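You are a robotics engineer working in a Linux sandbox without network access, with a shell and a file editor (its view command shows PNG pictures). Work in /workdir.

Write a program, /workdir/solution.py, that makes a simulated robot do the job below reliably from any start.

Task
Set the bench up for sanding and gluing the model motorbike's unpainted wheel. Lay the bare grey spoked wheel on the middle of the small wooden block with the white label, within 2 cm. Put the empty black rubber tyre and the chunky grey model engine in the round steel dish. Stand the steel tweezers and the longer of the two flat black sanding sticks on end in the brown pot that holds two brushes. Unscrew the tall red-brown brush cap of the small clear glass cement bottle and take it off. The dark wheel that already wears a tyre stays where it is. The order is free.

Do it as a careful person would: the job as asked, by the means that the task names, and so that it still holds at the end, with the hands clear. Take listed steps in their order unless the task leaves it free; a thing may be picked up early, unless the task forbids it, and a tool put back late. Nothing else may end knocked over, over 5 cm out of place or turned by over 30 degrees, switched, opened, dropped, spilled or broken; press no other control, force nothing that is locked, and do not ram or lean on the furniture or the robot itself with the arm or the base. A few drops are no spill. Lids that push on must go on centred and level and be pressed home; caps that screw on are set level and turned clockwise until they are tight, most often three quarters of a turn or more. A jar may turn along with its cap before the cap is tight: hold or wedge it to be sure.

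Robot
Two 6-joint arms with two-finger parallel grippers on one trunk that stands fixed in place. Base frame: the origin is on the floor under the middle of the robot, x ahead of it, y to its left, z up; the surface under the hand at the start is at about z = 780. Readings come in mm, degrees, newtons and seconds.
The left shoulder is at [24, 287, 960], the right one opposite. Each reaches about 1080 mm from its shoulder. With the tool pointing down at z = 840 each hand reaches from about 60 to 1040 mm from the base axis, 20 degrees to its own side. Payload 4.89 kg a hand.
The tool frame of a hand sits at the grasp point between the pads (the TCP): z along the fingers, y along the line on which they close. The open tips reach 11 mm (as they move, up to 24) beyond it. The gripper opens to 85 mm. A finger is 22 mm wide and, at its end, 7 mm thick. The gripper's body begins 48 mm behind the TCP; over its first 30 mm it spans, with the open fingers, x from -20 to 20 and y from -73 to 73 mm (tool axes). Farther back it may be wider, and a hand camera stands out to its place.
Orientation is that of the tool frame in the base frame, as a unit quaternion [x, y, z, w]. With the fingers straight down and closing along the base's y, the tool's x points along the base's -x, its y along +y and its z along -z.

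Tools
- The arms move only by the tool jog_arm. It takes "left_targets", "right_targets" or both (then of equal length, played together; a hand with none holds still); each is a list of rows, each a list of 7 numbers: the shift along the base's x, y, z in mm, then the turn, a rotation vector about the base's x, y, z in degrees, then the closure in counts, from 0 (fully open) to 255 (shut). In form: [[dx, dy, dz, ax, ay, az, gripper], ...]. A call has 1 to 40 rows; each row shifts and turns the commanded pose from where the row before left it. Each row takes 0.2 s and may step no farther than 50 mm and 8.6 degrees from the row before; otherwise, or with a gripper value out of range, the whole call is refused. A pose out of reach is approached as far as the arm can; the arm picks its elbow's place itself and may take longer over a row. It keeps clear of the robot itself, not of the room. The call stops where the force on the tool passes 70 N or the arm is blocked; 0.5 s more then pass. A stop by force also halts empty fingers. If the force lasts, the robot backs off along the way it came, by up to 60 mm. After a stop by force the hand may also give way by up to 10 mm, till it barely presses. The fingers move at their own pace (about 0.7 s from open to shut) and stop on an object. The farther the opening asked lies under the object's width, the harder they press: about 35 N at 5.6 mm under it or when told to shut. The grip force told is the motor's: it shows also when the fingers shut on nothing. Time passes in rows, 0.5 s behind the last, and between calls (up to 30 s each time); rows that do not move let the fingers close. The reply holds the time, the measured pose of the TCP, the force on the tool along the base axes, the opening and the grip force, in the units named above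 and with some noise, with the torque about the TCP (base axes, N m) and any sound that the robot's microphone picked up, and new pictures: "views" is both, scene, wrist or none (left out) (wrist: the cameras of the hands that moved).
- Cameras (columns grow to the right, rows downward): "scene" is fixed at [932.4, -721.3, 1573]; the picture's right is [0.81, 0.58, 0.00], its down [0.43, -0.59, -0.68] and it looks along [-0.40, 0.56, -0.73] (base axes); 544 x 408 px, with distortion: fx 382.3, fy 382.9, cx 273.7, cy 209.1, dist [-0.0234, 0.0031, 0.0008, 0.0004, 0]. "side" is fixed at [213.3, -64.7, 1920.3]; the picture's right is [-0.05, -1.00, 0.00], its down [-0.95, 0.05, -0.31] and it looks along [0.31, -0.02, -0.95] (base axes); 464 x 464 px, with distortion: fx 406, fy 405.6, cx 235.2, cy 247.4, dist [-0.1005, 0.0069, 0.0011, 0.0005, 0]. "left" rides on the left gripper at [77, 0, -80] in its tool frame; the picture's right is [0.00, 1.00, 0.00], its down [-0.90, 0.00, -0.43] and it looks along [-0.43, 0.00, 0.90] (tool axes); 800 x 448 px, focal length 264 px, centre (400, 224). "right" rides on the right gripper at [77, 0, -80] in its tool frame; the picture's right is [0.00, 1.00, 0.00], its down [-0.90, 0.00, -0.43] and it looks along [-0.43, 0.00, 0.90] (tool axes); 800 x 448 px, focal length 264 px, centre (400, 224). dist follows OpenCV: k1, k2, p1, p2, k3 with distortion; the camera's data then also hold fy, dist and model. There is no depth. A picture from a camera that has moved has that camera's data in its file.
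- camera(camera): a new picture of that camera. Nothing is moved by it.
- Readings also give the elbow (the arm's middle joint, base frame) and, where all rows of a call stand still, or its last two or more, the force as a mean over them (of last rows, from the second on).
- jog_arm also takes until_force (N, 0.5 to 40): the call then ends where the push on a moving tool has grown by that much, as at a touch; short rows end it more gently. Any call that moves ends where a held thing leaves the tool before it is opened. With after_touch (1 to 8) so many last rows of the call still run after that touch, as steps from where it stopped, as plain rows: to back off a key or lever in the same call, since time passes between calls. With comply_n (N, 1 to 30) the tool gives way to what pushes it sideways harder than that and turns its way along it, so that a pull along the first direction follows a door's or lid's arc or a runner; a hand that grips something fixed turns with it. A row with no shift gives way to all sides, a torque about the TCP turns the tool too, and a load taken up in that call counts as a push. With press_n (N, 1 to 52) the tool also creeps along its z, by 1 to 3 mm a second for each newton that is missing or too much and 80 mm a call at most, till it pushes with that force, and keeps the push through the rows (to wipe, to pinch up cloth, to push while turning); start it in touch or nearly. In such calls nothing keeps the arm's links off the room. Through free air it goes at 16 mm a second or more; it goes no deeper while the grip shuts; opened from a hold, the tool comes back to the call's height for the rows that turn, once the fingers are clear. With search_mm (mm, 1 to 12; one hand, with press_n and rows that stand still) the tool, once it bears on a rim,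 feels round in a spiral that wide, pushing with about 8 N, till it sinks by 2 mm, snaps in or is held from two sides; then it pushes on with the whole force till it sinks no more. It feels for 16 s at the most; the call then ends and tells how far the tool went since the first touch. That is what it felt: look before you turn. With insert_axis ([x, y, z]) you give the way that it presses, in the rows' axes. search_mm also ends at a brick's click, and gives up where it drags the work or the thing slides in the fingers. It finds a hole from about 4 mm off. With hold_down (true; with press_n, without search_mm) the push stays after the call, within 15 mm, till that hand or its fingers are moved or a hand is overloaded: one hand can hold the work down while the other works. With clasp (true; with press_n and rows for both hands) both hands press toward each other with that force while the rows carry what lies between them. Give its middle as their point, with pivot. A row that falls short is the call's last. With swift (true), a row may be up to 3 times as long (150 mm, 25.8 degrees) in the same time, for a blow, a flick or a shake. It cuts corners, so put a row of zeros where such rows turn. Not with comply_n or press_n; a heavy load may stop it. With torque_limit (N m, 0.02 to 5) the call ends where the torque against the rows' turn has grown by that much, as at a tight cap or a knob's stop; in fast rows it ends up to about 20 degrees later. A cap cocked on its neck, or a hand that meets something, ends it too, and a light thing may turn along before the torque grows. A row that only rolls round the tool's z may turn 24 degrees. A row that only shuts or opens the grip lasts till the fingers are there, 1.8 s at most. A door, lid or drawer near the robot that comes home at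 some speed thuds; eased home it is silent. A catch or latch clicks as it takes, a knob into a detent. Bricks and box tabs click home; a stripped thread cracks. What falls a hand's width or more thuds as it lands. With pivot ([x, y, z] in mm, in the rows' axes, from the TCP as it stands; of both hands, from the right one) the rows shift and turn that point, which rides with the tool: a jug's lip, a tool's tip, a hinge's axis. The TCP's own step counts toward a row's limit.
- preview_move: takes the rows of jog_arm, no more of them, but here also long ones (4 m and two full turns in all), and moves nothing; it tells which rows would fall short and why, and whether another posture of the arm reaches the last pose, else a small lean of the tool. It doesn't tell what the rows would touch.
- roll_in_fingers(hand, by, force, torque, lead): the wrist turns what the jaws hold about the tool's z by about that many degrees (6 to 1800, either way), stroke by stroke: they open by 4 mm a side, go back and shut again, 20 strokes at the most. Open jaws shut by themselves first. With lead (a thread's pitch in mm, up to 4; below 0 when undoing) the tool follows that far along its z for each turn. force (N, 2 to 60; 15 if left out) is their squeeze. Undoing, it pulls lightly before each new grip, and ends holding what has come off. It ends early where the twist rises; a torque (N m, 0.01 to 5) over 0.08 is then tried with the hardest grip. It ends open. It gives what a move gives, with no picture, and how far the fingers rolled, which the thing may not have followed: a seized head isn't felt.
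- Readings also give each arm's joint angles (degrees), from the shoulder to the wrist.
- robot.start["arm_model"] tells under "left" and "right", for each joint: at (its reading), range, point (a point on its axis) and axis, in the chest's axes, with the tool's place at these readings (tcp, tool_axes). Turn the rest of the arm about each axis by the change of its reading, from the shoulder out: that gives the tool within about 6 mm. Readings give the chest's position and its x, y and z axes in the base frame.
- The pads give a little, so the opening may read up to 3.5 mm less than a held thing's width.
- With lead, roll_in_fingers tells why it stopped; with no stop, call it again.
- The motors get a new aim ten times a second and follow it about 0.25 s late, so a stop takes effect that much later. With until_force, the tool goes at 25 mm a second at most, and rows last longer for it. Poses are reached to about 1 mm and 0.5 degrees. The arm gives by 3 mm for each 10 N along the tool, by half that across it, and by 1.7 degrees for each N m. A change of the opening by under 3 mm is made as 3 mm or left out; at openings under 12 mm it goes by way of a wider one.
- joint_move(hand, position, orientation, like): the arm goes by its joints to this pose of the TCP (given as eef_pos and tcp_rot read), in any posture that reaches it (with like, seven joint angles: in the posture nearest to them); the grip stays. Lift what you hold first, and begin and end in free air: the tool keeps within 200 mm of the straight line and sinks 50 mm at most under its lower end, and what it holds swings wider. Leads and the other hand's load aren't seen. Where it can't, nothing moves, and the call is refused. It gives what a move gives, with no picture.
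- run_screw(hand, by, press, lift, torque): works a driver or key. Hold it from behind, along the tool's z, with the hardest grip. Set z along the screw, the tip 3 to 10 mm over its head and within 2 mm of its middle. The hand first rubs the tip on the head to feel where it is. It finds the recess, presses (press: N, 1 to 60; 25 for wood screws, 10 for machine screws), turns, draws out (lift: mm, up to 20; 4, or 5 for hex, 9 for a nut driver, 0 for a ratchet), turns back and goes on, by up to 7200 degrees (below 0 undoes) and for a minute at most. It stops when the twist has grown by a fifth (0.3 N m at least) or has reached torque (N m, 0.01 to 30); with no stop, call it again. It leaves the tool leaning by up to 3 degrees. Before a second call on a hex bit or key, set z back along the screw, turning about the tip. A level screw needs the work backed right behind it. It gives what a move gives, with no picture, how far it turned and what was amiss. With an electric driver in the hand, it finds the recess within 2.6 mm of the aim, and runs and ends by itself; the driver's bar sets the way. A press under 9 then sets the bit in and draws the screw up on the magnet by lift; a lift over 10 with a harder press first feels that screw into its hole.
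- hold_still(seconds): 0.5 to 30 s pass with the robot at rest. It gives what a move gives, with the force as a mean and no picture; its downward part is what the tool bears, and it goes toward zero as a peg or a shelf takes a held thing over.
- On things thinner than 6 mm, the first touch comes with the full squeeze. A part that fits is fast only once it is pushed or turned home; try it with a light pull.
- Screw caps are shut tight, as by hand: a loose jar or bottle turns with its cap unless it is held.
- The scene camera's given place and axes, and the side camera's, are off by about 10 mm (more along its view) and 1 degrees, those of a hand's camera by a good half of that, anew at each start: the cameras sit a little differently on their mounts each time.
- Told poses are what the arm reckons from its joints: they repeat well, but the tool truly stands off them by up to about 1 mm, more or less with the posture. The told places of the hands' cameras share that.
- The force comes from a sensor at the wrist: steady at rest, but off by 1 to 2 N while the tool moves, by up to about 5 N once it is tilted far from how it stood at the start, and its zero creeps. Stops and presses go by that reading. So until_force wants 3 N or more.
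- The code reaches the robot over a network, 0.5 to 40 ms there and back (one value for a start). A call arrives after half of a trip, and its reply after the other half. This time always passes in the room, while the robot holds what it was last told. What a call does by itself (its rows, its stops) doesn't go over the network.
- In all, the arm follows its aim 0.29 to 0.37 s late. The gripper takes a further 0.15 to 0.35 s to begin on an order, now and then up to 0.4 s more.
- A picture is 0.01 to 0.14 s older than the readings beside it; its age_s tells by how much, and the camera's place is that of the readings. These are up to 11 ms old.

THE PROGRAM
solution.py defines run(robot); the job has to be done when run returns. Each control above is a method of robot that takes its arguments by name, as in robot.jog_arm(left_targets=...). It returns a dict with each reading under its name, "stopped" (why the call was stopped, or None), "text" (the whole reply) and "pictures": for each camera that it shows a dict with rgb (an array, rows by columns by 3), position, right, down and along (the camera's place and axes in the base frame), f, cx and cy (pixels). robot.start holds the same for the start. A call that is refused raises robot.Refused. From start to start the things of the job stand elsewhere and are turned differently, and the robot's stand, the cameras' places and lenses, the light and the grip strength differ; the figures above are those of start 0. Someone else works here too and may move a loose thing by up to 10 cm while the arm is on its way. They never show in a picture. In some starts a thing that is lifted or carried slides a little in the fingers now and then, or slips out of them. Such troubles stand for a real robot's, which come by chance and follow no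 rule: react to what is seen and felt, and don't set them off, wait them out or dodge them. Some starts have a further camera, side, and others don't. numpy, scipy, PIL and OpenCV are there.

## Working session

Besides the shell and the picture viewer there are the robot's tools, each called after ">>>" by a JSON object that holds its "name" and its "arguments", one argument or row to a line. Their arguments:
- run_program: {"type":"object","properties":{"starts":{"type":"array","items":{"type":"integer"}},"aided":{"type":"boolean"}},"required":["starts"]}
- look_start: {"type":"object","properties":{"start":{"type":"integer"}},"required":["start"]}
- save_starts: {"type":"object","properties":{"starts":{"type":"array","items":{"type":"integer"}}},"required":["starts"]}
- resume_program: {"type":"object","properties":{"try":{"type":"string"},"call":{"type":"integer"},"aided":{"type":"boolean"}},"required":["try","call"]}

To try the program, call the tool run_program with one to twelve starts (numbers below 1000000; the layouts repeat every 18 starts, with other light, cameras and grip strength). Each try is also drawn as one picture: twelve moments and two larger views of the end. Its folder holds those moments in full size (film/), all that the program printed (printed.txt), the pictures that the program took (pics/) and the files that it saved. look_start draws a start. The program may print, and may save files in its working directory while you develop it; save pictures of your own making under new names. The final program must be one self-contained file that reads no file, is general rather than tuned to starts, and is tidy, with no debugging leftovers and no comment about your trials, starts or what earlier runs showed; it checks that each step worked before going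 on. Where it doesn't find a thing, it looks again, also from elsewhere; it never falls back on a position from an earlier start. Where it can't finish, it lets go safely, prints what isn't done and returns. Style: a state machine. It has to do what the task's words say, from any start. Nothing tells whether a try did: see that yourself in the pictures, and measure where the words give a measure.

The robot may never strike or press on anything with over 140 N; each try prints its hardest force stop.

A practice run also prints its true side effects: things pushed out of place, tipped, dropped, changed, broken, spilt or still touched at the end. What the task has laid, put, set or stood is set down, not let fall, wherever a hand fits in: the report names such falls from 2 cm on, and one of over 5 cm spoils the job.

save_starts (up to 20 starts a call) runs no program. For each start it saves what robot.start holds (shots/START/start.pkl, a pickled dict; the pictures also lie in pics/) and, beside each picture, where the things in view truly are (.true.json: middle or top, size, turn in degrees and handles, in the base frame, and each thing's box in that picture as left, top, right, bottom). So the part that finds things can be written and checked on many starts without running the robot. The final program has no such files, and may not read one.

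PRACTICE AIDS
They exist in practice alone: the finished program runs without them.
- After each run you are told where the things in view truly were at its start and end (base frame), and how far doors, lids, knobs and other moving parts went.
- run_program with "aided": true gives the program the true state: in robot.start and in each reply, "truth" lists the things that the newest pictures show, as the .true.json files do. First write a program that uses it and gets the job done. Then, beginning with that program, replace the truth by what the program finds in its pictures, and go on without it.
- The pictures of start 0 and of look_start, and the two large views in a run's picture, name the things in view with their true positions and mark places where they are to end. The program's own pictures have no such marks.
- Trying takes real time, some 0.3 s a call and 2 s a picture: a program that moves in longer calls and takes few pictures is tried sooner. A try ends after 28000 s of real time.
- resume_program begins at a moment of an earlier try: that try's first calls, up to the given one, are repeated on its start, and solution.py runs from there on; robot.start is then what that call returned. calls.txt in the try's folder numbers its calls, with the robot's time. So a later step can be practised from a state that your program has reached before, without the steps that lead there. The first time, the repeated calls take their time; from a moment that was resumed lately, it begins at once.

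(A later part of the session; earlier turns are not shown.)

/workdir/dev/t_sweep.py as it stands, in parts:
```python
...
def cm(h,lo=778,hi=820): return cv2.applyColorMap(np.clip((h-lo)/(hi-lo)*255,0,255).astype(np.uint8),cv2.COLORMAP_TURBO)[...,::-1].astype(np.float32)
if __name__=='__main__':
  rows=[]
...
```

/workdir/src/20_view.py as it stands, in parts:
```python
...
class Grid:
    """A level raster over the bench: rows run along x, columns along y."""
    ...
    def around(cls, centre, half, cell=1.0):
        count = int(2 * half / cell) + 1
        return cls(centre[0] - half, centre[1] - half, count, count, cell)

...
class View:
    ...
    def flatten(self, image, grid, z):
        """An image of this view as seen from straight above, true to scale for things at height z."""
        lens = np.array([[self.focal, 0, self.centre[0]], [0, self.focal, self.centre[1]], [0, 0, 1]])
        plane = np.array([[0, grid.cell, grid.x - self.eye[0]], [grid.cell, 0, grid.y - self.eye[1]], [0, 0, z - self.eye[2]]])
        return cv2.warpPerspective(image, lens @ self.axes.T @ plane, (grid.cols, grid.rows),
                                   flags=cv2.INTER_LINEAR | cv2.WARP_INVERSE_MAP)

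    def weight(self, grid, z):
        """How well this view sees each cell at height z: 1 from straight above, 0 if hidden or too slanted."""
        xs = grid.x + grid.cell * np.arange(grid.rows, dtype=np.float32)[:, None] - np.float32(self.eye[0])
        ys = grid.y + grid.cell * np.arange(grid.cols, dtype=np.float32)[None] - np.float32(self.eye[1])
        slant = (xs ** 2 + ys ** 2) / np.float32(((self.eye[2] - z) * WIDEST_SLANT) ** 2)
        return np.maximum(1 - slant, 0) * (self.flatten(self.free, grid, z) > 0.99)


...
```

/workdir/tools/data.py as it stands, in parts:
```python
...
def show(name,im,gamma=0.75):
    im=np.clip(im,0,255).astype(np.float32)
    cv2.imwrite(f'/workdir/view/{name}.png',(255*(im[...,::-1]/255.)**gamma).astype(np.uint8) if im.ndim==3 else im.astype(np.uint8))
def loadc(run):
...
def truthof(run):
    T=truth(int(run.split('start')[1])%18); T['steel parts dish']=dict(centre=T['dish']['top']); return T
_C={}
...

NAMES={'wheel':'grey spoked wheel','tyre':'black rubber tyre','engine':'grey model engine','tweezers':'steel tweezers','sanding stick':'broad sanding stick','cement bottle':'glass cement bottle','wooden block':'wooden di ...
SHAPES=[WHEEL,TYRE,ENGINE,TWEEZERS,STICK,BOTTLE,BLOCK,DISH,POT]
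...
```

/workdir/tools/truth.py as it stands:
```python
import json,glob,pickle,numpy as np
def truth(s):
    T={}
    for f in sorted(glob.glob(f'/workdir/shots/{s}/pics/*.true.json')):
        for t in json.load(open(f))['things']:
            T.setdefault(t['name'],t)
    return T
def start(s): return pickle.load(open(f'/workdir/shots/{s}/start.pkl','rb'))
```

```bash
cat /tmp/c.txt; echo; cat /tmp/s.txt; ps aux | grep t_find | head -3; free -m; cat /tmp/bash_jobs.1000/923f942e168b/stderr
```

```text
004_start1 13.8; 004_start3 15.6; 004_start13 14.4; 011_start0 15.3; 011_start2 15.5; 011_start4 15.2; 011_start5 14.9; 011_start7 16.7; 011_start16 14.5; 
wheel          true 0.60..0.66 false 0.30 gap 0.32 err 0.9/1.6 z 783.1 rank 0.0 missed 0
tyre           true 0.70..0.77 false 0.39 gap 0.31 err 1.5/2.1 z 784.6 rank 0.0 missed 0
engine         true 0.37..0.56 false 0.43 gap -0.06 err 1.3/2.4 z 782.9 rank 0.0 missed 0
tweezers       true 0.58..0.78 false 0.58 gap 0.18 err 2.9/9.6 z 782.9 rank 3.0 missed 1
sanding stick  true 0.48..0.53 false 0.46 gap 0.06 err 1.2/2.2 z 782.7 rank 0.0 missed 0
cement bottle  true 0.57..0.73 false 0.33 gap 0.38 err 1.4/2.0 z 782.6 rank 2.0 missed 0
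wooden block   true 0.78..0.91 false 0.38 gap 0.43 err 0.9/1.6 z 780.0 rank 0.0 missed 0
steel dish     true 0.70..0.78 false 0.14 gap 0.59 err 0.9/1.1 z 780.3 rank 0.0 missed 0
brush pot      true 0.52..0.62 false 0.22 gap 0.37 err 2.3/3.2 z 780.2 rank 0.0 missed 0
004_start1 68.5; 004_start3 68.6; 004_start13 69.0; 011_start0 65.4; 011_start2 72.7; 011_start4 67.8; 011_start5 66.8; 011_start7 70.8; 011_start16 65.8; 
wheel          true 0.56..0.66 false 0.52 gap 0.07 err 1.3/2.0 z 782.3 rank 1.0 missed 0
tyre           true 0.61..0.70 false 0.32 gap 0.30 err 4.6/7.7 z 783.3 rank 1.0 missed 0
engine         true 0.29..0.50 false 0.44 gap -0.08 err 1.1/2.0 z 782.2 rank 1.0 missed 0
tweezers       true 0.54..0.54 false 0.62 gap -0.05 err 4.6/4.6 z 779.9 rank 2.0 missed 8
sanding stick  true 0.44..0.49 false 0.52 gap -0.03 err 4.9/10.5 z 782.2 rank 7.0 missed 2
cement bottle  true 0.46..0.59 false 0.54 gap -0.02 err 0.9/1.6 z 782.0 rank 0.0 missed 2
wooden block   true 0.61..0.85 false 0.37 gap 0.33 err 1.0/2.0 z 781.2 rank 0.0 missed 0
steel dish     true 0.60..0.72 false 0.23 gap 0.43 err 0.9/1.7 z 780.8 rank 0.0 missed 0
brush pot      true 0.48..0.61 false 0.18 gap 0.34 err 3.3/4.7 z 780.4 rank 0.0 missed 0agent     2618  0.0  0.0   4320  2592 ?        S    06:37   0:00 grep t_find
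               total        used        free      shared  buff/cache   available
Mem:            3984         309        3674          13         220        3674
Swap:              0           0           0
```

```bash
cd /workdir && cat > dev/t_sw2.py <<'EOF'
import sys; sys.path.insert(0,'tools')
from data import *
LEVELS=np.r_[778:812:2.,812:850:3.]
def texture(v,s=1.0):
    t=cv2.GaussianBlur(v.tone,(0,0),s) if s else v.tone
    band=(t-cv2.GaussianBlur(t,(0,0),4))[...,:2]
    return band/np.sqrt(cv2.GaussianBlur((band*band).sum(2),(0,0),4)+1.0)[...,None]
def volume(views,grid,s):
    P=[texture(v,s) for v in views]; C=[]
    for z in LEVELS:
        s0=s1=s2=w2=np.float32(1e-4)
        for v,p in zip(views,P):
            w=v.weight(grid,z); f=v.flatten(p,grid,z); fw=f*w[...,None]
            s0=s0+w; w2=w2+w*w; s1=s1+fw; s2=s2+fw[...,0]*f[...,0]+fw[...,1]*f[...,1]
        pairs=s0*s0-w2; mean2=s1[...,0]**2+s1[...,1]**2
        var=(s0*s2-mean2)/(pairs+0.05); en=s2/s0
        C.append(cv2.GaussianBlur(var-en*np.clip(pairs/(pairs+0.05),0,1),(0,0),1.0))
    return np.stack(C,-1)
def sgm(C,p1,p2):
    tot=np.zeros_like(C)
    for c,t in ((C,tot),(C[::-1],tot[::-1]),(C.swapaxes(0,1),tot.swapaxes(0,1)),(C.swapaxes(0,1)[::-1],tot.swapaxes(0,1)[::-1])):
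        prev=np.zeros_like(c[0])
        for i in range(len(c)):
            prev=c[i]+np.minimum(np.minimum(prev,ndimage.minimum_filter1d(prev,3,axis=1)+p1),p2); prev-=prev.min(1,keepdims=True); t[i]+=prev
    return tot
def cm(h,lo=776,hi=830): return cv2.applyColorMap(np.clip((h-lo)/(hi-lo)*255,0,255).astype(np.uint8),cv2.COLORMAP_TURBO)[...,::-1].astype(np.float32)
def height(views,grid,s,p1,p2,bias):
    C=volume(views,grid,s)+(bias*np.clip((LEVELS-784)/6,0,1)).astype(np.float32)
    return LEVELS[sgm(C,p1,p2).argmin(-1)]
if __name__=='__main__':
    rows=[]
    for run in ('011_start2','011_start5','011_start7'):
        V,M=loadc(run); T=truthof(run); a=[]
        for n in ('broad sanding stick','steel tweezers','grey model engine','black rubber tyre','steel parts dish'):
            g=Grid.around(T[n]['centre'],140); t0=time.time(); a.append(cm(height(V[n],g,0,0.15,1.2,0.03)))
        rows.append(np.hstack(a)); print(time.time()-t0)
    show('a',np.vstack(rows),1)
    rows=[]
    for run in ('011_start2','011_start5'):
        V,M=loadc(run); t0=time.time(); rows.append(cm(height(V['survey'],Grid(130,-600,450,600,2.),1.0,0.08,0.6,0.03))); print(time.time()-t0)
    show('b',np.hstack(rows),1)
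EOF
python3 dev/t_sw2.py
```

```text
2.748847246170044
1.685741901397705
1.725656509399414
19.38190221786499
19.19844913482666
```

View /workdir/view/a.png

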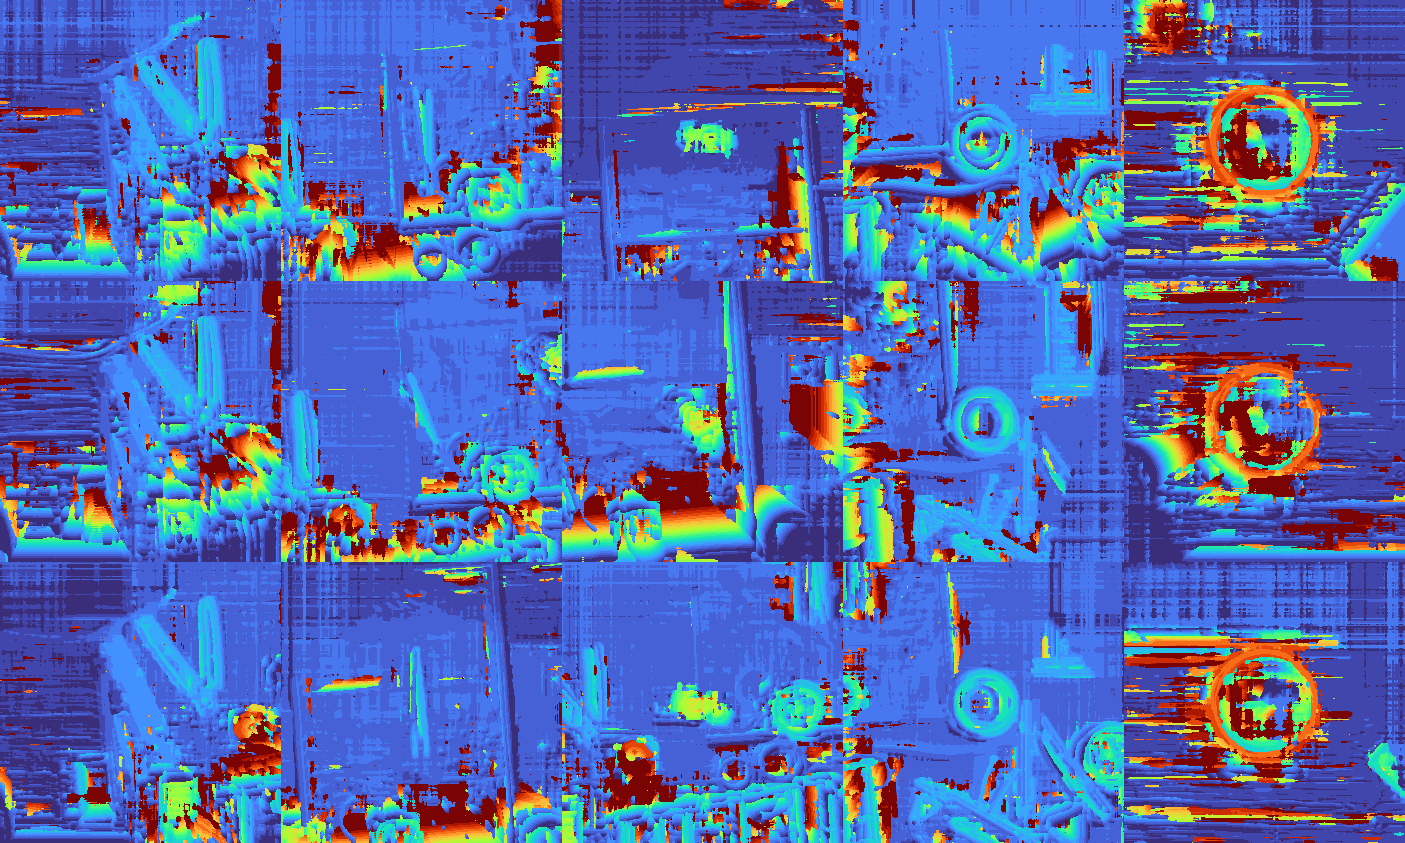

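View /workdir/view/b.png

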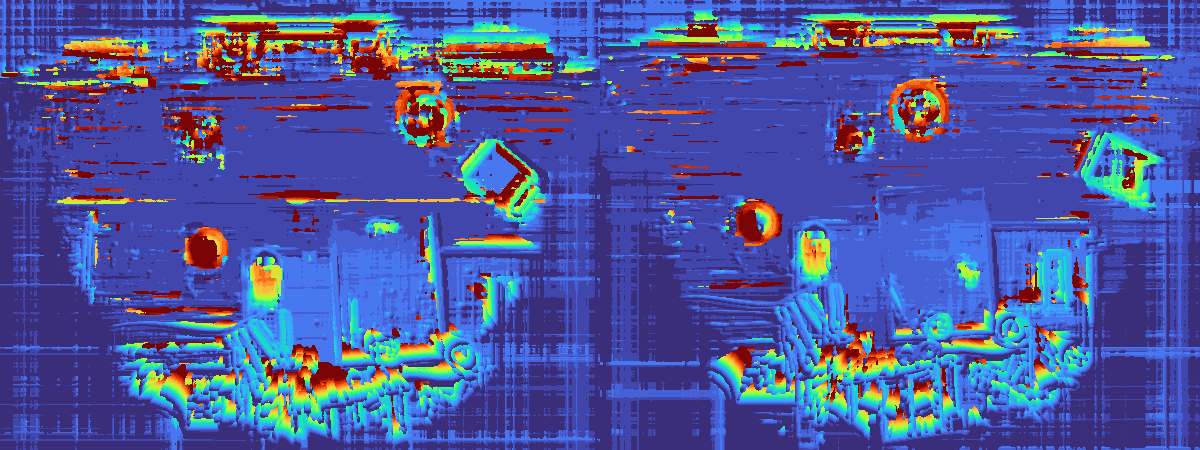

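```bash
cd /workdir && wc -l src/*.py dev/*.py tools/*.py && cat src/00_head.py src/10_arm.py
```

```text
   18 src/00_head.py
  137 src/10_arm.py
  191 src/20_view.py
  182 src/25_find.py
  156 src/30_rig.py
   39 dev/base.py
   49 dev/collect.py
   20 dev/e1.py
   32 dev/e2.py
   67 dev/e3.py
   79 dev/e4.py
   56 dev/e5.py
   32 dev/e6.py
   17 dev/e7.py
   12 dev/e8.py
   18 dev/t_acc.py
   11 dev/t_arm.py
   14 dev/t_cal.py
   15 dev/t_cal2.py
   46 dev/t_cal3.py
   26 dev/t_cal4.py
   26 dev/t_find.py
   12 dev/t_plan.py
   41 dev/t_sw2.py
   33 dev/t_sweep.py
   62 dev/vis0.py
   51 tools/data.py
    8 tools/truth.py
 1450 total
"""Sets a model maker's bench up for sanding and gluing a wheel.

Lengths are in mm, angles in degrees, places in the robot's base frame.
A hand pose is (x, y, z, yaw, tilt), with the jaws always closing level. At yaw 0 and tilt 0 the
fingers point down and the camera is on the robot's side; a positive tilt leans the fingertips
away from the camera's side, towards the direction of yaw.
"""
import itertools
from dataclasses import dataclass, field

import cv2
import numpy as np
from scipy import ndimage
from scipy.optimize import least_squares, minimize
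from scipy.spatial.transform import Rotation

BENCH = 780.0           # the wooden top
MAT = BENCH + 3.0       # the cutting mat and the sheet on it


# ---------------------------------------------------------------------------- geometry and arms

CAMERA_IN_TOOL = np.array([77.0, 0.0, -80.0])
FULL_OPEN = 85.0


def heading(angle):
    """Level unit vectors in the given directions."""
    a = np.radians(angle)
    return np.stack([np.cos(a), np.sin(a), np.zeros_like(a)], -1)


def bearing(vector):
    return float(np.degrees(np.arctan2(vector[1], vector[0])))


def wrap(angle, period=360.0):
    return (angle + period / 2) % period - period / 2


def tool_axes(poses):
    """Rotation matrices (columns: the tool's x, y, z) of hand poses."""
    poses = np.asarray(poses, float)
    ahead, tilt = heading(poses[..., 3]), np.radians(poses[..., 4])[..., None]
    up = np.array([0.0, 0.0, 1.0])
    return np.stack([-ahead * np.cos(tilt) - up * np.sin(tilt), heading(poses[..., 3] + 90),
                     ahead * np.sin(tilt) - up * np.cos(tilt)], -1)


def pose_with(point, in_tool, yaw, tilt):
    """The hand pose that brings a point given in the tool frame to a place in the room."""
    axes = tool_axes([0, 0, 0, yaw, tilt])
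    return np.array([*(np.asarray(point, float) - axes @ np.asarray(in_tool, float)), yaw, tilt])


def raised(pose, by):
    return np.asarray(pose, float) + [0, 0, by, 0, 0]


def between(start, goal, step=45.0, turn=8.0):
    """Poses from start (left out) to goal, one for each row of a move."""
    change = np.asarray(goal, float) - start
    count = int(np.ceil(max(np.linalg.norm(change[:3]) / step, np.hypot(*change[3:]) / turn, 1)))
    return start + change * (np.arange(1, count + 1) / count)[:, None]


def tip_reach(opening):
    """How far the fingertips stand beyond the TCP; the linkage swings them out as they shut."""
    return 57.0 * np.sqrt(1 - (opening / 114.0 - 0.087) ** 2) - 32.5


def hand_balls(opening):
    """The hand as balls (x, y, z, radius) in the tool frame; the first four are the fingers."""
    half, tip = opening / 2, tip_reach(opening)
    pairs = [(half + 6, tip - 11, 13), (half + 6, tip - 28, 13), (half + 13, tip - 52, 22), (52, -72, 23), (15, -72, 27)]
    balls = [(0, side * y, z, r) for y, z, r in pairs for side in (-1, 1)]
    return np.array(balls + [(0, 0, -130, 42), (0, 0, -185, 42), (0, 0, -242, 58), (-41, 0, -97, 23), (82, 0, -98, 21)], float)


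class Arm:
    """One arm: its closed-form kinematics, and the pose and opening it was last told."""

    def __init__(self, name, start):
        self.name = name
        self.inward = 1.0 if name == "right" else -1.0
        model = start["arm_model"][name]
        point = np.array(model["point"]) + start["chest position"]
        hinge = np.array(model["axis"][1])
        self.limits = np.array(model["range"])
        self.base = point[0]
        self.upper = np.linalg.norm(np.cross(point[3] - point[1], hinge))
        self.fore = np.linalg.norm(np.cross(point[4] - point[3], hinge))
        self.offset = abs((point[5] - point[0]) @ hinge)
        self.link = np.linalg.norm(np.cross(point[6] - point[5], model["axis"][6]))
        self.hand = abs((np.array(model["tcp"]) + start["chest position"] - point[5]) @ model["axis"][6])
        self.opening = FULL_OPEN
        self.load = np.zeros((0, 4))        # what the hand holds, as balls in the tool frame
        self.pose = np.zeros(5)
        self.adopt(start)

    def measured(self, reply):
        """The pose that the readings tell, with the yaw unwrapped as the wrist's joint has it."""
        axes = Rotation.from_quat(reply[self.name + "_tcp_rot"]).as_matrix()
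        joints = reply[self.name + "_joint angles"]
        near = self.inward * (joints[0] - joints[6])
        yaw = near + wrap(bearing(axes[:, 1]) - 90 - near)
        tilt = np.degrees(np.arctan2(axes[:, 2] @ heading(yaw), -axes[2, 2]))
        return np.array([*reply[self.name + "_eef_pos"], yaw, tilt])

    def adopt(self, reply):
        """Takes the measured pose for the commanded one, as after a stop."""
        self.pose = self.measured(reply)
        self.axes = Rotation.from_quat(reply[self.name + "_tcp_rot"]).as_matrix()

    def posture(self, poses, opening=None):
        """For each pose: degrees to the nearest joint limit (negative out of reach) and the arm's balls."""
        poses = np.atleast_2d(poses)
        axes = tool_axes(poses)
        tool_x, tool_z = axes[:, :, 0], axes[:, :, 2]
        wrist = poses[:, :3] - self.hand * tool_z
        out = wrist[:, :2] - self.base[:2]
        radius = np.maximum(np.linalg.norm(out, axis=1), self.offset + 1e-6)
        pan = np.degrees(np.arctan2(out[:, 1], out[:, 0]) - self.inward * np.arcsin(self.offset / radius))
        ahead, across = heading(pan), heading(pan + 90)
        link = np.cross(tool_z, across)
        link /= np.linalg.norm(link, axis=1, keepdims=True)
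        inward = self.inward * across
        fore_end = wrist - self.link * link - self.offset * inward
        far, high = np.sum((fore_end - self.base) * ahead, 1), fore_end[:, 2] - self.base[2]
        cosine = (far ** 2 + high ** 2 - self.upper ** 2 - self.fore ** 2) / (2 * self.upper * self.fore)
        elbow = np.arccos(np.clip(cosine, -1, 1))
        shoulder = np.arctan2(far, high) - np.arctan2(self.fore * np.sin(elbow), self.upper + self.fore * np.cos(elbow))
        pitch = np.arctan2(-link[:, 2], np.sum(link * ahead, 1))
        roll = np.degrees(np.arctan2(np.sum(np.cross(link, tool_x) * tool_z, 1), -np.sum(link * tool_x, 1)))
        roll = poses[:, 3] - pan + wrap(roll - poses[:, 3] + pan)
        joints = np.column_stack([self.inward * pan, *np.degrees([shoulder, elbow, shoulder + elbow - pitch]), roll])
        limits = self.limits[[0, 1, 3, 4, 6]] + [[0, 0], [0, 0], [8, 0], [0, 0], [0, 0]]
        slack = np.minimum(joints - limits[:, 0], limits[:, 1] - joints).min(1)
        bend = np.degrees(np.arccos(np.abs(np.sum(tool_z * across, 1))))
        slack = np.min([slack, (radius - self.offset - 50) / 2, bend - 15], 0)

        elbow_at = self.base + self.upper * (ahead * np.sin(shoulder)[:, None] + [0, 0, 1] * np.cos(shoulder)[:, None])
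        links = [(wrist - self.link * link, 48), (wrist - self.link * link / 2, 45), (fore_end + 65 * inward, 45),
                 (fore_end - 8 * inward, 50), (elbow_at, 65), (elbow_at + 138 * inward, 70)]
        links += [(elbow_at + (fore_end - elbow_at) * k, 47) for k in np.linspace(0.17, 0.85, 5)]
        links += [(self.base + (elbow_at - self.base) * k + 138 * inward, 60) for k in np.linspace(0.15, 0.8, 5)]
        local = np.vstack([hand_balls(self.opening if opening is None else opening), self.load])
        hand = poses[:, None, :3] + np.einsum("nij,kj->nki", axes, local[:, :3])
        centres = np.concatenate([hand, np.stack([c for c, _ in links], 1)], 1)
        return slack, centres, np.r_[local[:, 3], [r for _, r in links]]

    def yaws(self, yaw, near):
        """The unwrapped values of a yaw that the wrist may reach at a place."""
        out = bearing(np.asarray(near)[:2] - self.base[:2])
        return [y for y in out + wrap(yaw - out) + np.array([-360, 0, 360]) if abs(y - out) < 230]
```

```bash
cd /workdir && cat src/20_view.py src/25_find.py
```

```text
# ---------------------------------------------------------------------------- pictures

WIDEST_SLANT = 1.28     # tangent of the widest angle from the vertical at which a view is used


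@dataclass
class Grid:
    """A level raster over the bench: rows run along x, columns along y."""
    x: float
    y: float
    rows: int
    cols: int
    cell: float = 1.0

    @classmethod
    def around(cls, centre, half, cell=1.0):
        count = int(2 * half / cell) + 1
        return cls(centre[0] - half, centre[1] - half, count, count, cell)

    def place(self, row, col):
        return np.stack([self.x + np.asarray(row) * self.cell, self.y + np.asarray(col) * self.cell], -1)

    def points(self):
        return self.place(*np.mgrid[:self.rows, :self.cols])

    def sample(self, image, points):
        """Values of a raster at places on the bench."""
        points = np.asarray(points, float)
        index = [(points[..., 0] - self.x) / self.cell, (points[..., 1] - self.y) / self.cell]
        if image.ndim == 3:
            return np.stack([self.sample(image[..., k], points) for k in range(image.shape[2])], -1)
        return ndimage.map_coordinates(image, np.reshape(index, (2, -1)), order=1, mode="nearest").reshape(points.shape[:-1])


def finger_hulls(opening):
    """Corner points, in the tool frame, of the convex parts of the hand that its camera sees."""
    half, tip = opening / 2, tip_reach(opening)
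    pad = [(11, half, tip), (11, half + 8, tip), (11, half + 13, tip - 12), (11, half, tip - 38), (11, half + 13, tip - 38)]
    link = [(15, half - 3, tip - 38), (15, half + 14, tip - 38), (15, half + 32, tip - 45), (20, 66, -75),
            (20, 60, -92), (20, 4, -75), (20, half - 8, tip - 48)]
    palm = [(20, 0, -47), (20, 20, -47), (20, 40, -70), (20, 0, -90)]
    return [np.array([(a * x, side * y, z) for x, y, z in part for a in (-1, 1)]) for part in (pad, link, palm) for side in (-1, 1)]


def tones(rgb):
    """Lightness and two hues on a log scale, in units of the faintest step per mm that counts as an edge."""
    red, green, blue = cv2.split(np.log(cv2.GaussianBlur(rgb, (0, 0), 0.6) + 15))
    hues = [cv2.GaussianBlur(hue, (0, 0), 1.0) for hue in (red - green, 0.7 * (green - blue))]
    return cv2.merge([(red + green + blue) / 3, *hues]) / 0.04


def edge_field(tone):
    """Clearness and direction of the edges in a picture, as the two components of the doubled angle."""
    dx, dy = (cv2.Sobel(tone, -1, *order, scale=1 / 8) for order in ((1, 0), (0, 1)))
    xx, yy, xy = (cv2.GaussianBlur(cv2.transform(p, np.ones((1, 3))), (0, 0), 0.8) for p in (dx * dx, dy * dy, dx * dy))
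    return cv2.merge([xx - yy, 2 * xy]) / (0.6 * (xx + yy + cv2.GaussianBlur(xx + yy, (0, 0), 3)) + 1)[..., None]


def pick(image, pixels):
    """Values of an image at a two-dimensional array of pixel places."""
    return cv2.remap(image, pixels.astype(np.float32), None, cv2.INTER_LINEAR)


class View:
    """A hand camera's picture, with the camera's pose and the pixels that the robot itself does not hide."""

    def __init__(self, picture, hand, hulls, balls, mount=None):
        self.hand, self.hulls, self.balls = hand, hulls, balls
        self.rgb = np.asarray(picture["rgb"], np.float32)
        self.focal = picture["f"]
        self.centre = np.array([picture["cx"], picture["cy"]]) - 0.5
        self.told_eye = np.array(picture["position"], float)
        self.told_axes = Rotation.from_matrix(np.array([picture[k] for k in ("right", "down", "along")]).T).as_matrix()
        self.remount(np.zeros(6) if mount is None else mount)
        self.mask_robot(margin=45 if mount is None else 13)
        self.tone = tones(self.rgb)
        self.edges = edge_field(self.tone)

    def remount(self, mount):
        """Corrects the told pose by how the camera really sits: a rotation vector and a shift in its own axes."""
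        self.axes = self.told_axes @ Rotation.from_rotvec(mount[:3], degrees=True).as_matrix()
        self.eye = self.told_eye + self.told_axes @ mount[3:]

    def mask_robot(self, margin):
        height, width = self.rgb.shape[:2]
        rays = self.rays(np.stack(np.meshgrid(np.arange(2, width, 4), np.arange(2, height, 4)), -1))
        offset = self.balls[:, :3] - self.eye
        tangent = np.sqrt(np.maximum(np.sum(offset ** 2, 1) - self.balls[:, 3] ** 2, 1))
        hidden = cv2.resize((rays @ offset.T > tangent).any(-1).astype(np.uint8), (width, height), interpolation=cv2.INTER_NEAREST)
        for hull in self.hulls:
            corners = np.clip(self.project(hull), -5000, 5000).astype(np.int32)
            cv2.fillConvexPoly(hidden, cv2.convexHull(corners), 1)
        self.free = 1 - cv2.dilate(hidden, np.ones((margin, margin), np.uint8)).astype(np.float32)
        self.free[[0, 1, -2, -1]] = self.free[:, [0, 1, -2, -1]] = 0

    def project(self, points):
        local = (np.asarray(points, float) - self.eye) @ self.axes
        return local[..., :2] / np.maximum(local[..., 2:], 1.0) * self.focal + self.centre

    def rays(self, pixels):
        flat = (np.asarray(pixels, float) - self.centre) / self.focal
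        rays = np.concatenate([flat, np.ones_like(flat[..., :1])], -1) @ self.axes.T
        return rays / np.linalg.norm(rays, axis=-1, keepdims=True)

    def facing(self, points):
        """1 for points straight under the camera, falling to 0 where the slant is too great to judge them."""
        offset = np.asarray(points, float) - self.eye
        return np.maximum(1 - (offset[..., 0] ** 2 + offset[..., 1] ** 2) / (WIDEST_SLANT * offset[..., 2]) ** 2, 0)

    def flatten(self, image, grid, z):
        """An image of this view as seen from straight above, true to scale for things at height z."""
        lens = np.array([[self.focal, 0, self.centre[0]], [0, self.focal, self.centre[1]], [0, 0, 1]])
        plane = np.array([[0, grid.cell, grid.x - self.eye[0]], [grid.cell, 0, grid.y - self.eye[1]], [0, 0, z - self.eye[2]]])
        return cv2.warpPerspective(image, lens @ self.axes.T @ plane, (grid.cols, grid.rows),
                                   flags=cv2.INTER_LINEAR | cv2.WARP_INVERSE_MAP)

    def weight(self, grid, z):
        """How well this view sees each cell at height z: 1 from straight above, 0 if hidden or too slanted."""
        xs = grid.x + grid.cell * np.arange(grid.rows, dtype=np.float32)[:, None] - np.float32(self.eye[0])
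        ys = grid.y + grid.cell * np.arange(grid.cols, dtype=np.float32)[None] - np.float32(self.eye[1])
        slant = (xs ** 2 + ys ** 2) / np.float32(((self.eye[2] - z) * WIDEST_SLANT) ** 2)
        return np.maximum(1 - slant, 0) * (self.flatten(self.free, grid, z) > 0.99)


def shared_spots(views):
    """Spots of the bench that two views share, as rows: the two views, the ray of each in its own axes, the height."""
    sift = cv2.SIFT_create(3000, contrastThreshold=0.015)
    spots = []
    for view in views:
        grid = Grid.around(view.eye[:2] + 100 * view.axes[:2, 2], 400)
        colour = view.flatten(view.rgb, grid, MAT)
        seen = cv2.erode((view.weight(grid, MAT) > 0).astype(np.uint8), np.ones((9, 9), np.uint8))
        keys, codes = sift.detectAndCompute(colour.mean(2).astype(np.uint8), seen)
        places = np.array([[*grid.place(k.pt[1], k.pt[0]), MAT] for k in keys]).reshape(-1, 3)
        red, _, blue = grid.sample(cv2.blur(colour, (9, 9)), places).T
        spots.append((places, view.rays(view.project(places)) @ view.axes, codes, np.where(red > 1.5 * blue, BENCH, MAT)))
    rows = []
    for (i, a), (j, b) in itertools.combinations(enumerate(spots), 2):
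        if min(len(a[0]), len(b[0])) < 10:
            continue
        near = (np.linalg.norm(a[0][:, None, :2] - b[0][None, :, :2], axis=2) < 40).astype(np.uint8)
        matches = [m[0] for m in cv2.BFMatcher().knnMatch(a[2], b[2], 2, mask=near)
                   if len(m) == 2 and m[0].distance < 0.6 * m[1].distance]
        if len(matches) > 8:
            rows += [[i, j, *a[1][m.queryIdx], *b[1][m.trainIdx], a[3][m.queryIdx]] for m in matches]
    return np.array(rows).reshape(-1, 9)


def adjust(views, mount, doubt):
    """Corrects the views' poses so that their rays to shared spots meet on the bench.

    All share one mount, within doubt of the given one; each may be off a little on its own as well.
    Returns the mount, or None if the views do not agree."""
    rows = shared_spots(views)
    if len(rows) < 40:
        return None
    first, second, level = rows[:, 0].astype(int), rows[:, 1].astype(int), rows[:, 8]
    told_axes, told_eyes = np.array([v.told_axes for v in views]), np.array([v.told_eye for v in views])

    def mounts(unknown):
        return mount + unknown[:6] * np.repeat(doubt, 3) + unknown[6:].reshape(-1, 6) * np.repeat([0.06, 0.5], 3)

    def misses(unknown):
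        """Pixels by which the second view misses each spot: across and along the line of its unknown height."""
        each = mounts(unknown)
        axes = told_axes @ Rotation.from_rotvec(each[:, :3], degrees=True).as_matrix()
        eyes = told_eyes + np.einsum("nij,nj->ni", told_axes, each[:, 3:])
        ray = np.einsum("nij,nj->ni", axes[first], rows[:, 2:5])
        pixels = []
        for z in (level, level + 1):
            spot = eyes[first] + ray * ((z - eyes[first, 2]) / ray[:, 2])[:, None]
            local = np.einsum("nji,nj->ni", axes[second], spot - eyes[second])
            pixels.append((local[:, :2] / local[:, 2:] - rows[:, 5:7] / rows[:, 7:8]) * views[0].focal)
        miss, drift = pixels[0], pixels[1] - pixels[0]
        rate = np.linalg.norm(drift, axis=1) + 1e-9
        return (miss[:, 0] * drift[:, 1] - miss[:, 1] * drift[:, 0]) / rate, np.sum(miss * drift, 1) / rate / (1 + 3 * rate)

    def costs(unknown, tolerance):
        miss = np.concatenate(misses(unknown)) / tolerance
        return np.concatenate([np.sign(miss) * np.sqrt(np.log1p(miss ** 2)), unknown])

    unknown = np.zeros(6 + 6 * len(views))
    for tolerance in (3.0, 0.5):
        unknown = least_squares(costs, unknown, args=(tolerance,), max_nfev=12).x
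    if np.sum(np.hypot(*misses(unknown)) < 1) < max(60, len(rows) / 5):
        return None
    for view, each in zip(views, mounts(unknown)):
        view.remount(each)
    return mount + unknown[:6] * np.repeat(doubt, 3)


# ---------------------------------------------------------------------------- finding things

LIGHTER, REDDER, LESS_OLIVE = (0.2, 0, 0), (0, 0.15, -0.2), (0, 0.1, -0.3)      # weights on the three tones


def ring(radius, z, parts=4):
    """A level circle in parts. A part is rows of a point and a second point just along the edge from it."""
    angles = np.linspace(0, 360, parts * max(int(radius / 2.5), 4), endpoint=False)
    points = radius * heading(angles) + [0, 0, z]
    return np.split(np.hstack([points, points + heading(angles + 90)]), parts)


def edge(start, end, parts=1):
    """A straight edge in parts."""
    along = np.subtract(end, start)
    length = np.linalg.norm(along)
    count = parts * int(np.ceil(length / 3 / parts))
    points = start + along * ((np.arange(count) + 0.5) / count)[:, None]
    return np.split(np.hstack([points, points + along / length]), parts)


def frame(x, y, z, parts=(1, 1)):
    """The four edges of a level rectangle between two values of x and two of y."""
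    return [part for k in (0, 1) for part in edge((x[0], y[k], z), (x[1], y[k], z), parts[0])
            + edge((x[k], y[0], z), (x[k], y[1], z), parts[1])]


def step(cue, more, less, parts=2):
    """Parts that compare the tone on one circle (radius, z) with that on another."""
    around = heading(np.arange(0, 360, 22.5))
    rows = np.hstack([radius * around + [0, 0, z] for radius, z in (more, less)])
    return [(part, cue) for part in np.split(rows, parts)]


def in_room(poses, points):
    """Points of a thing's own frame in the room, for each of its poses (x, y, z, turn)."""
    poses = np.asarray(poses, float)[..., None, :]
    ahead = heading(poses[..., 3])
    x, y, z = np.asarray(points, float).T
    return poses[..., :3] + np.stack([x * ahead[..., 0] - y * ahead[..., 1], x * ahead[..., 1] + y * ahead[..., 0], z + ahead[..., 2]], -1)


def averager(parts):
    """The matrix that takes the mean over each part's rows."""
    sizes = [len(part) for part in parts]
    return np.repeat(np.eye(len(parts)) / sizes, sizes, 0)


class Shape:
    """What a kind of thing looks like from above, in its own frame, with z from its foot.

    outline: the edges that are searched for; turns: the turns in which they are tried;
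    detail: further edges, which tell how a round outline is turned;
    blank: lines along which the thing has no edges; steps: differences of tone that it shows."""

    def __init__(self, name, outline, turns=(0,), detail=(), blank=(), steps=(), least=0.4):
        self.name, self.turns, self.least = name, turns, least
        self.turnable = len(turns) > 1 or bool(detail)
        self.outline = np.vstack(outline)
        self.lines = np.vstack([*outline, *detail, *blank])
        self.line_parts = averager([*outline, *detail, *blank])
        self.edge_count = len(outline) + len(detail)
        self.steps = steps


WHEEL = Shape("wheel", ring(27.8, 8) + ring(20, 12), steps=step(LIGHTER, (24, 12), (16, 8), 4))
TYRE = Shape("tyre", ring(30.3, 7) + ring(20, 8), blank=ring(4.5, 13, 1),
             steps=step(LIGHTER, (7, 0), (25, 11), 4) + step(LIGHTER, (35, 5), (27, 10)))
ENGINE = Shape("engine", ring(13, 21.5) + ring(5, 21.5, 1), steps=step(LIGHTER, (10, 21.5), (15, 19)),
               detail=edge((-15, 11, 20), (-18, -10, 20)) + edge((-20, 11, 20), (-23, -10, 20)) + edge((20, 8, 12), (20, -8, 12))
               + edge((15.5, 8, 16), (15.5, -20, 16)) + edge((-26, 17, 12), (-15, 17, 12)))
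TWEEZERS = Shape("tweezers", [part for side in (-1, 1) for part in edge((-52, 0.6 * side, 6), (51, 6.3 * side, 5), 4)],
                 turns=range(0, 360, 3), blank=edge((-66, 0, 6), (-55, 0, 6)) + edge((55, 6.5, 5), (66, 7, 5))
                 + edge((55, -6.5, 5), (66, -7, 5)) + edge((30, 0, 5), (55, 0, 5)))
STICK = Shape("sanding stick", frame((-67, 67), (-10.8, 10.8), 5, (3, 1)), turns=range(0, 180, 3),
              blank=edge((-50, 0, 5), (50, 0, 5)))
BOTTLE = Shape("cement bottle", ring(12, 57), steps=step(REDDER, (7, 57), (19, 57), 4))
BLOCK = Shape("wooden block", frame((-49.5, 49.5), (-69.5, 69.5), 15) + frame((-35, 35), (-65, -37), 15), turns=range(0, 360, 3))
DISH = Shape("steel dish", ring(54.5, 41.5, 8))
POT = Shape("brush pot", ring(38, 84, 8), detail=edge((8, 11, 55), (56, 11, 115)) + edge((8, -11, 55), (56, -11, 115)))


@dataclass
class Spot:
    """Where a thing is: the middle of its foot, its turn, and how well the pictures bear that out."""
    at: np.ndarray
    turn: float
    score: float = 0.0

    @property
    def pose(self):
        return np.array([*self.at, self.turn])

    def point(self, x, y, z):
        return in_room(self.pose, [[x, y, z]])[0]


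def match(views, shape, poses):
    """How well the views bear out each pose of a shape; a part that is missing weighs more than one that is plain."""
    poses = np.atleast_2d(poses)
    points, onward = in_room(poses, shape.lines[:, :3]), in_room(poses, shape.lines[:, 3:])
    pairs = [(in_room(poses, rows[:, :3]), in_room(poses, rows[:, 3:]), cue) for rows, cue in shape.steps]
    total = seen = 0
    for view in views:
        pixels = view.project(points)
        du, dv = np.moveaxis(view.project(onward) - pixels, -1, 0)
        edges, free = pick(view.edges, pixels), pick(view.free, pixels)
        agreement = (edges[..., 0] * (dv * dv - du * du) - edges[..., 1] * 2 * du * dv) / (du * du + dv * dv + 1e-9)
        scores, weights = [(agreement * free) @ shape.line_parts], [free @ shape.line_parts]
        for more, less, cue in pairs:
            more, less = view.project(more), view.project(less)
            free = pick(view.free, more) * pick(view.free, less)
            scores.append(np.mean(np.tanh((pick(view.tone, more) - pick(view.tone, less)) @ cue) * free, 1, keepdims=True))
            weights.append(free.mean(1, keepdims=True))
        facing = view.facing(poses[:, :3])[:, None]
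        total, seen = total + np.hstack(scores) * facing, seen + np.hstack(weights) * facing
    parts = total / (seen + 0.1)
    blanks = np.arange(shape.edge_count, shape.line_parts.shape[1])
    wanted = np.delete(parts, blanks, 1)
    return wanted.mean(1) - 0.5 * wanted.std(1) - 0.4 * np.maximum(parts[:, blanks], 0).sum(1) / max(len(blanks), 1)


def fit(views, shape, spot, heights):
    """The best match near a spot, with its foot between two heights."""
    views = [v for v in views if v.facing(spot.at) > 0]
    if not views:
        return Spot(spot.at, spot.turn, 0.0)
    pose = spot.pose
    for size in (2.0, 1.0, 0.4):
        if shape.turnable and len(shape.turns) == 1 and size > 0.5:
            tries = pose + np.arange(0, 360, 6)[:, None] * [0, 0, 0, 1]
            pose = tries[np.argmax(match(views, shape, tries))]
        ways = [[*heading(pose[3]), 0], [*heading(pose[3] + 90), 0], [0, 0, 1.5, 0], [0, 0, 0, shape.turnable * 0.8]]
        moves = size * np.vstack([np.zeros(4), *[k * np.array(ways) for k in (-1, 1, -2.5, 2.5)]])
        for _ in range(6):
            tries = pose + moves
            tries[:, 2] = np.clip(tries[:, 2], *heights)
            best = np.argmax(match(views, shape, tries))
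            pose = tries[best]
            if best == 0:
                break
    return Spot(pose[:3], wrap(pose[3]), float(match(views, shape, pose)[0]))


class Scan:
    """Views laid over one another on a grid, height by height."""

    def __init__(self, views, grid):
        self.views, self.grid, self.layers = views, grid, {}

    def edges(self, z):
        """The edges that the views agree on at a height."""
        if z not in self.layers:
            total, weights = 0, 0.15
            for view in self.views:
                weight = cv2.erode(view.weight(self.grid, z), np.ones((5, 5), np.uint8))[..., None]
                total, weights = total + edge_field(view.flatten(view.tone, self.grid, z)) * weight, weights + weight
            field = total / weights
            self.layers[z] = cv2.split(field - 0.7 * cv2.GaussianBlur(field, (0, 0), 6 / self.grid.cell))
        return self.layers[z]

    def search(self, shape, foot, count):
        """The places where the outline of a shape fits best."""
        levels = 3 * np.round((foot + shape.outline[:, 2]) / 3)
        half = int(np.linalg.norm(shape.outline[:, :2], axis=1).max() / self.grid.cell) + 2
        best, turns = np.full((2, self.grid.rows, self.grid.cols), -1.0)
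        for turn in shape.turns:
            points, onward = (in_room([0, 0, 0, turn], p)[:, :2] for p in np.hsplit(shape.outline, 2))
            cells = np.round(points / self.grid.cell).astype(int) + half
            dv, du = (onward - points).T
            score = 0
            for z, (k, weights) in itertools.product(np.unique(levels), enumerate([dv * dv - du * du, -2 * du * dv])):
                kernel = np.zeros((2 * half + 1, 2 * half + 1), np.float32)
                np.add.at(kernel, tuple(cells[levels == z].T), weights[levels == z] / len(points))
                score = score + cv2.filter2D(self.edges(z)[k], -1, kernel, borderType=cv2.BORDER_CONSTANT)
            turns[score > best] = turn
            best = np.maximum(best, score)
        rows, cols = np.nonzero(best == ndimage.maximum_filter(best, int(20 / self.grid.cell)))
        order = np.argsort(-best[rows, cols])[:count]
        return [Spot(np.array([*self.grid.place(r, c), foot]), turns[r, c]) for r, c in zip(rows[order], cols[order])]
```

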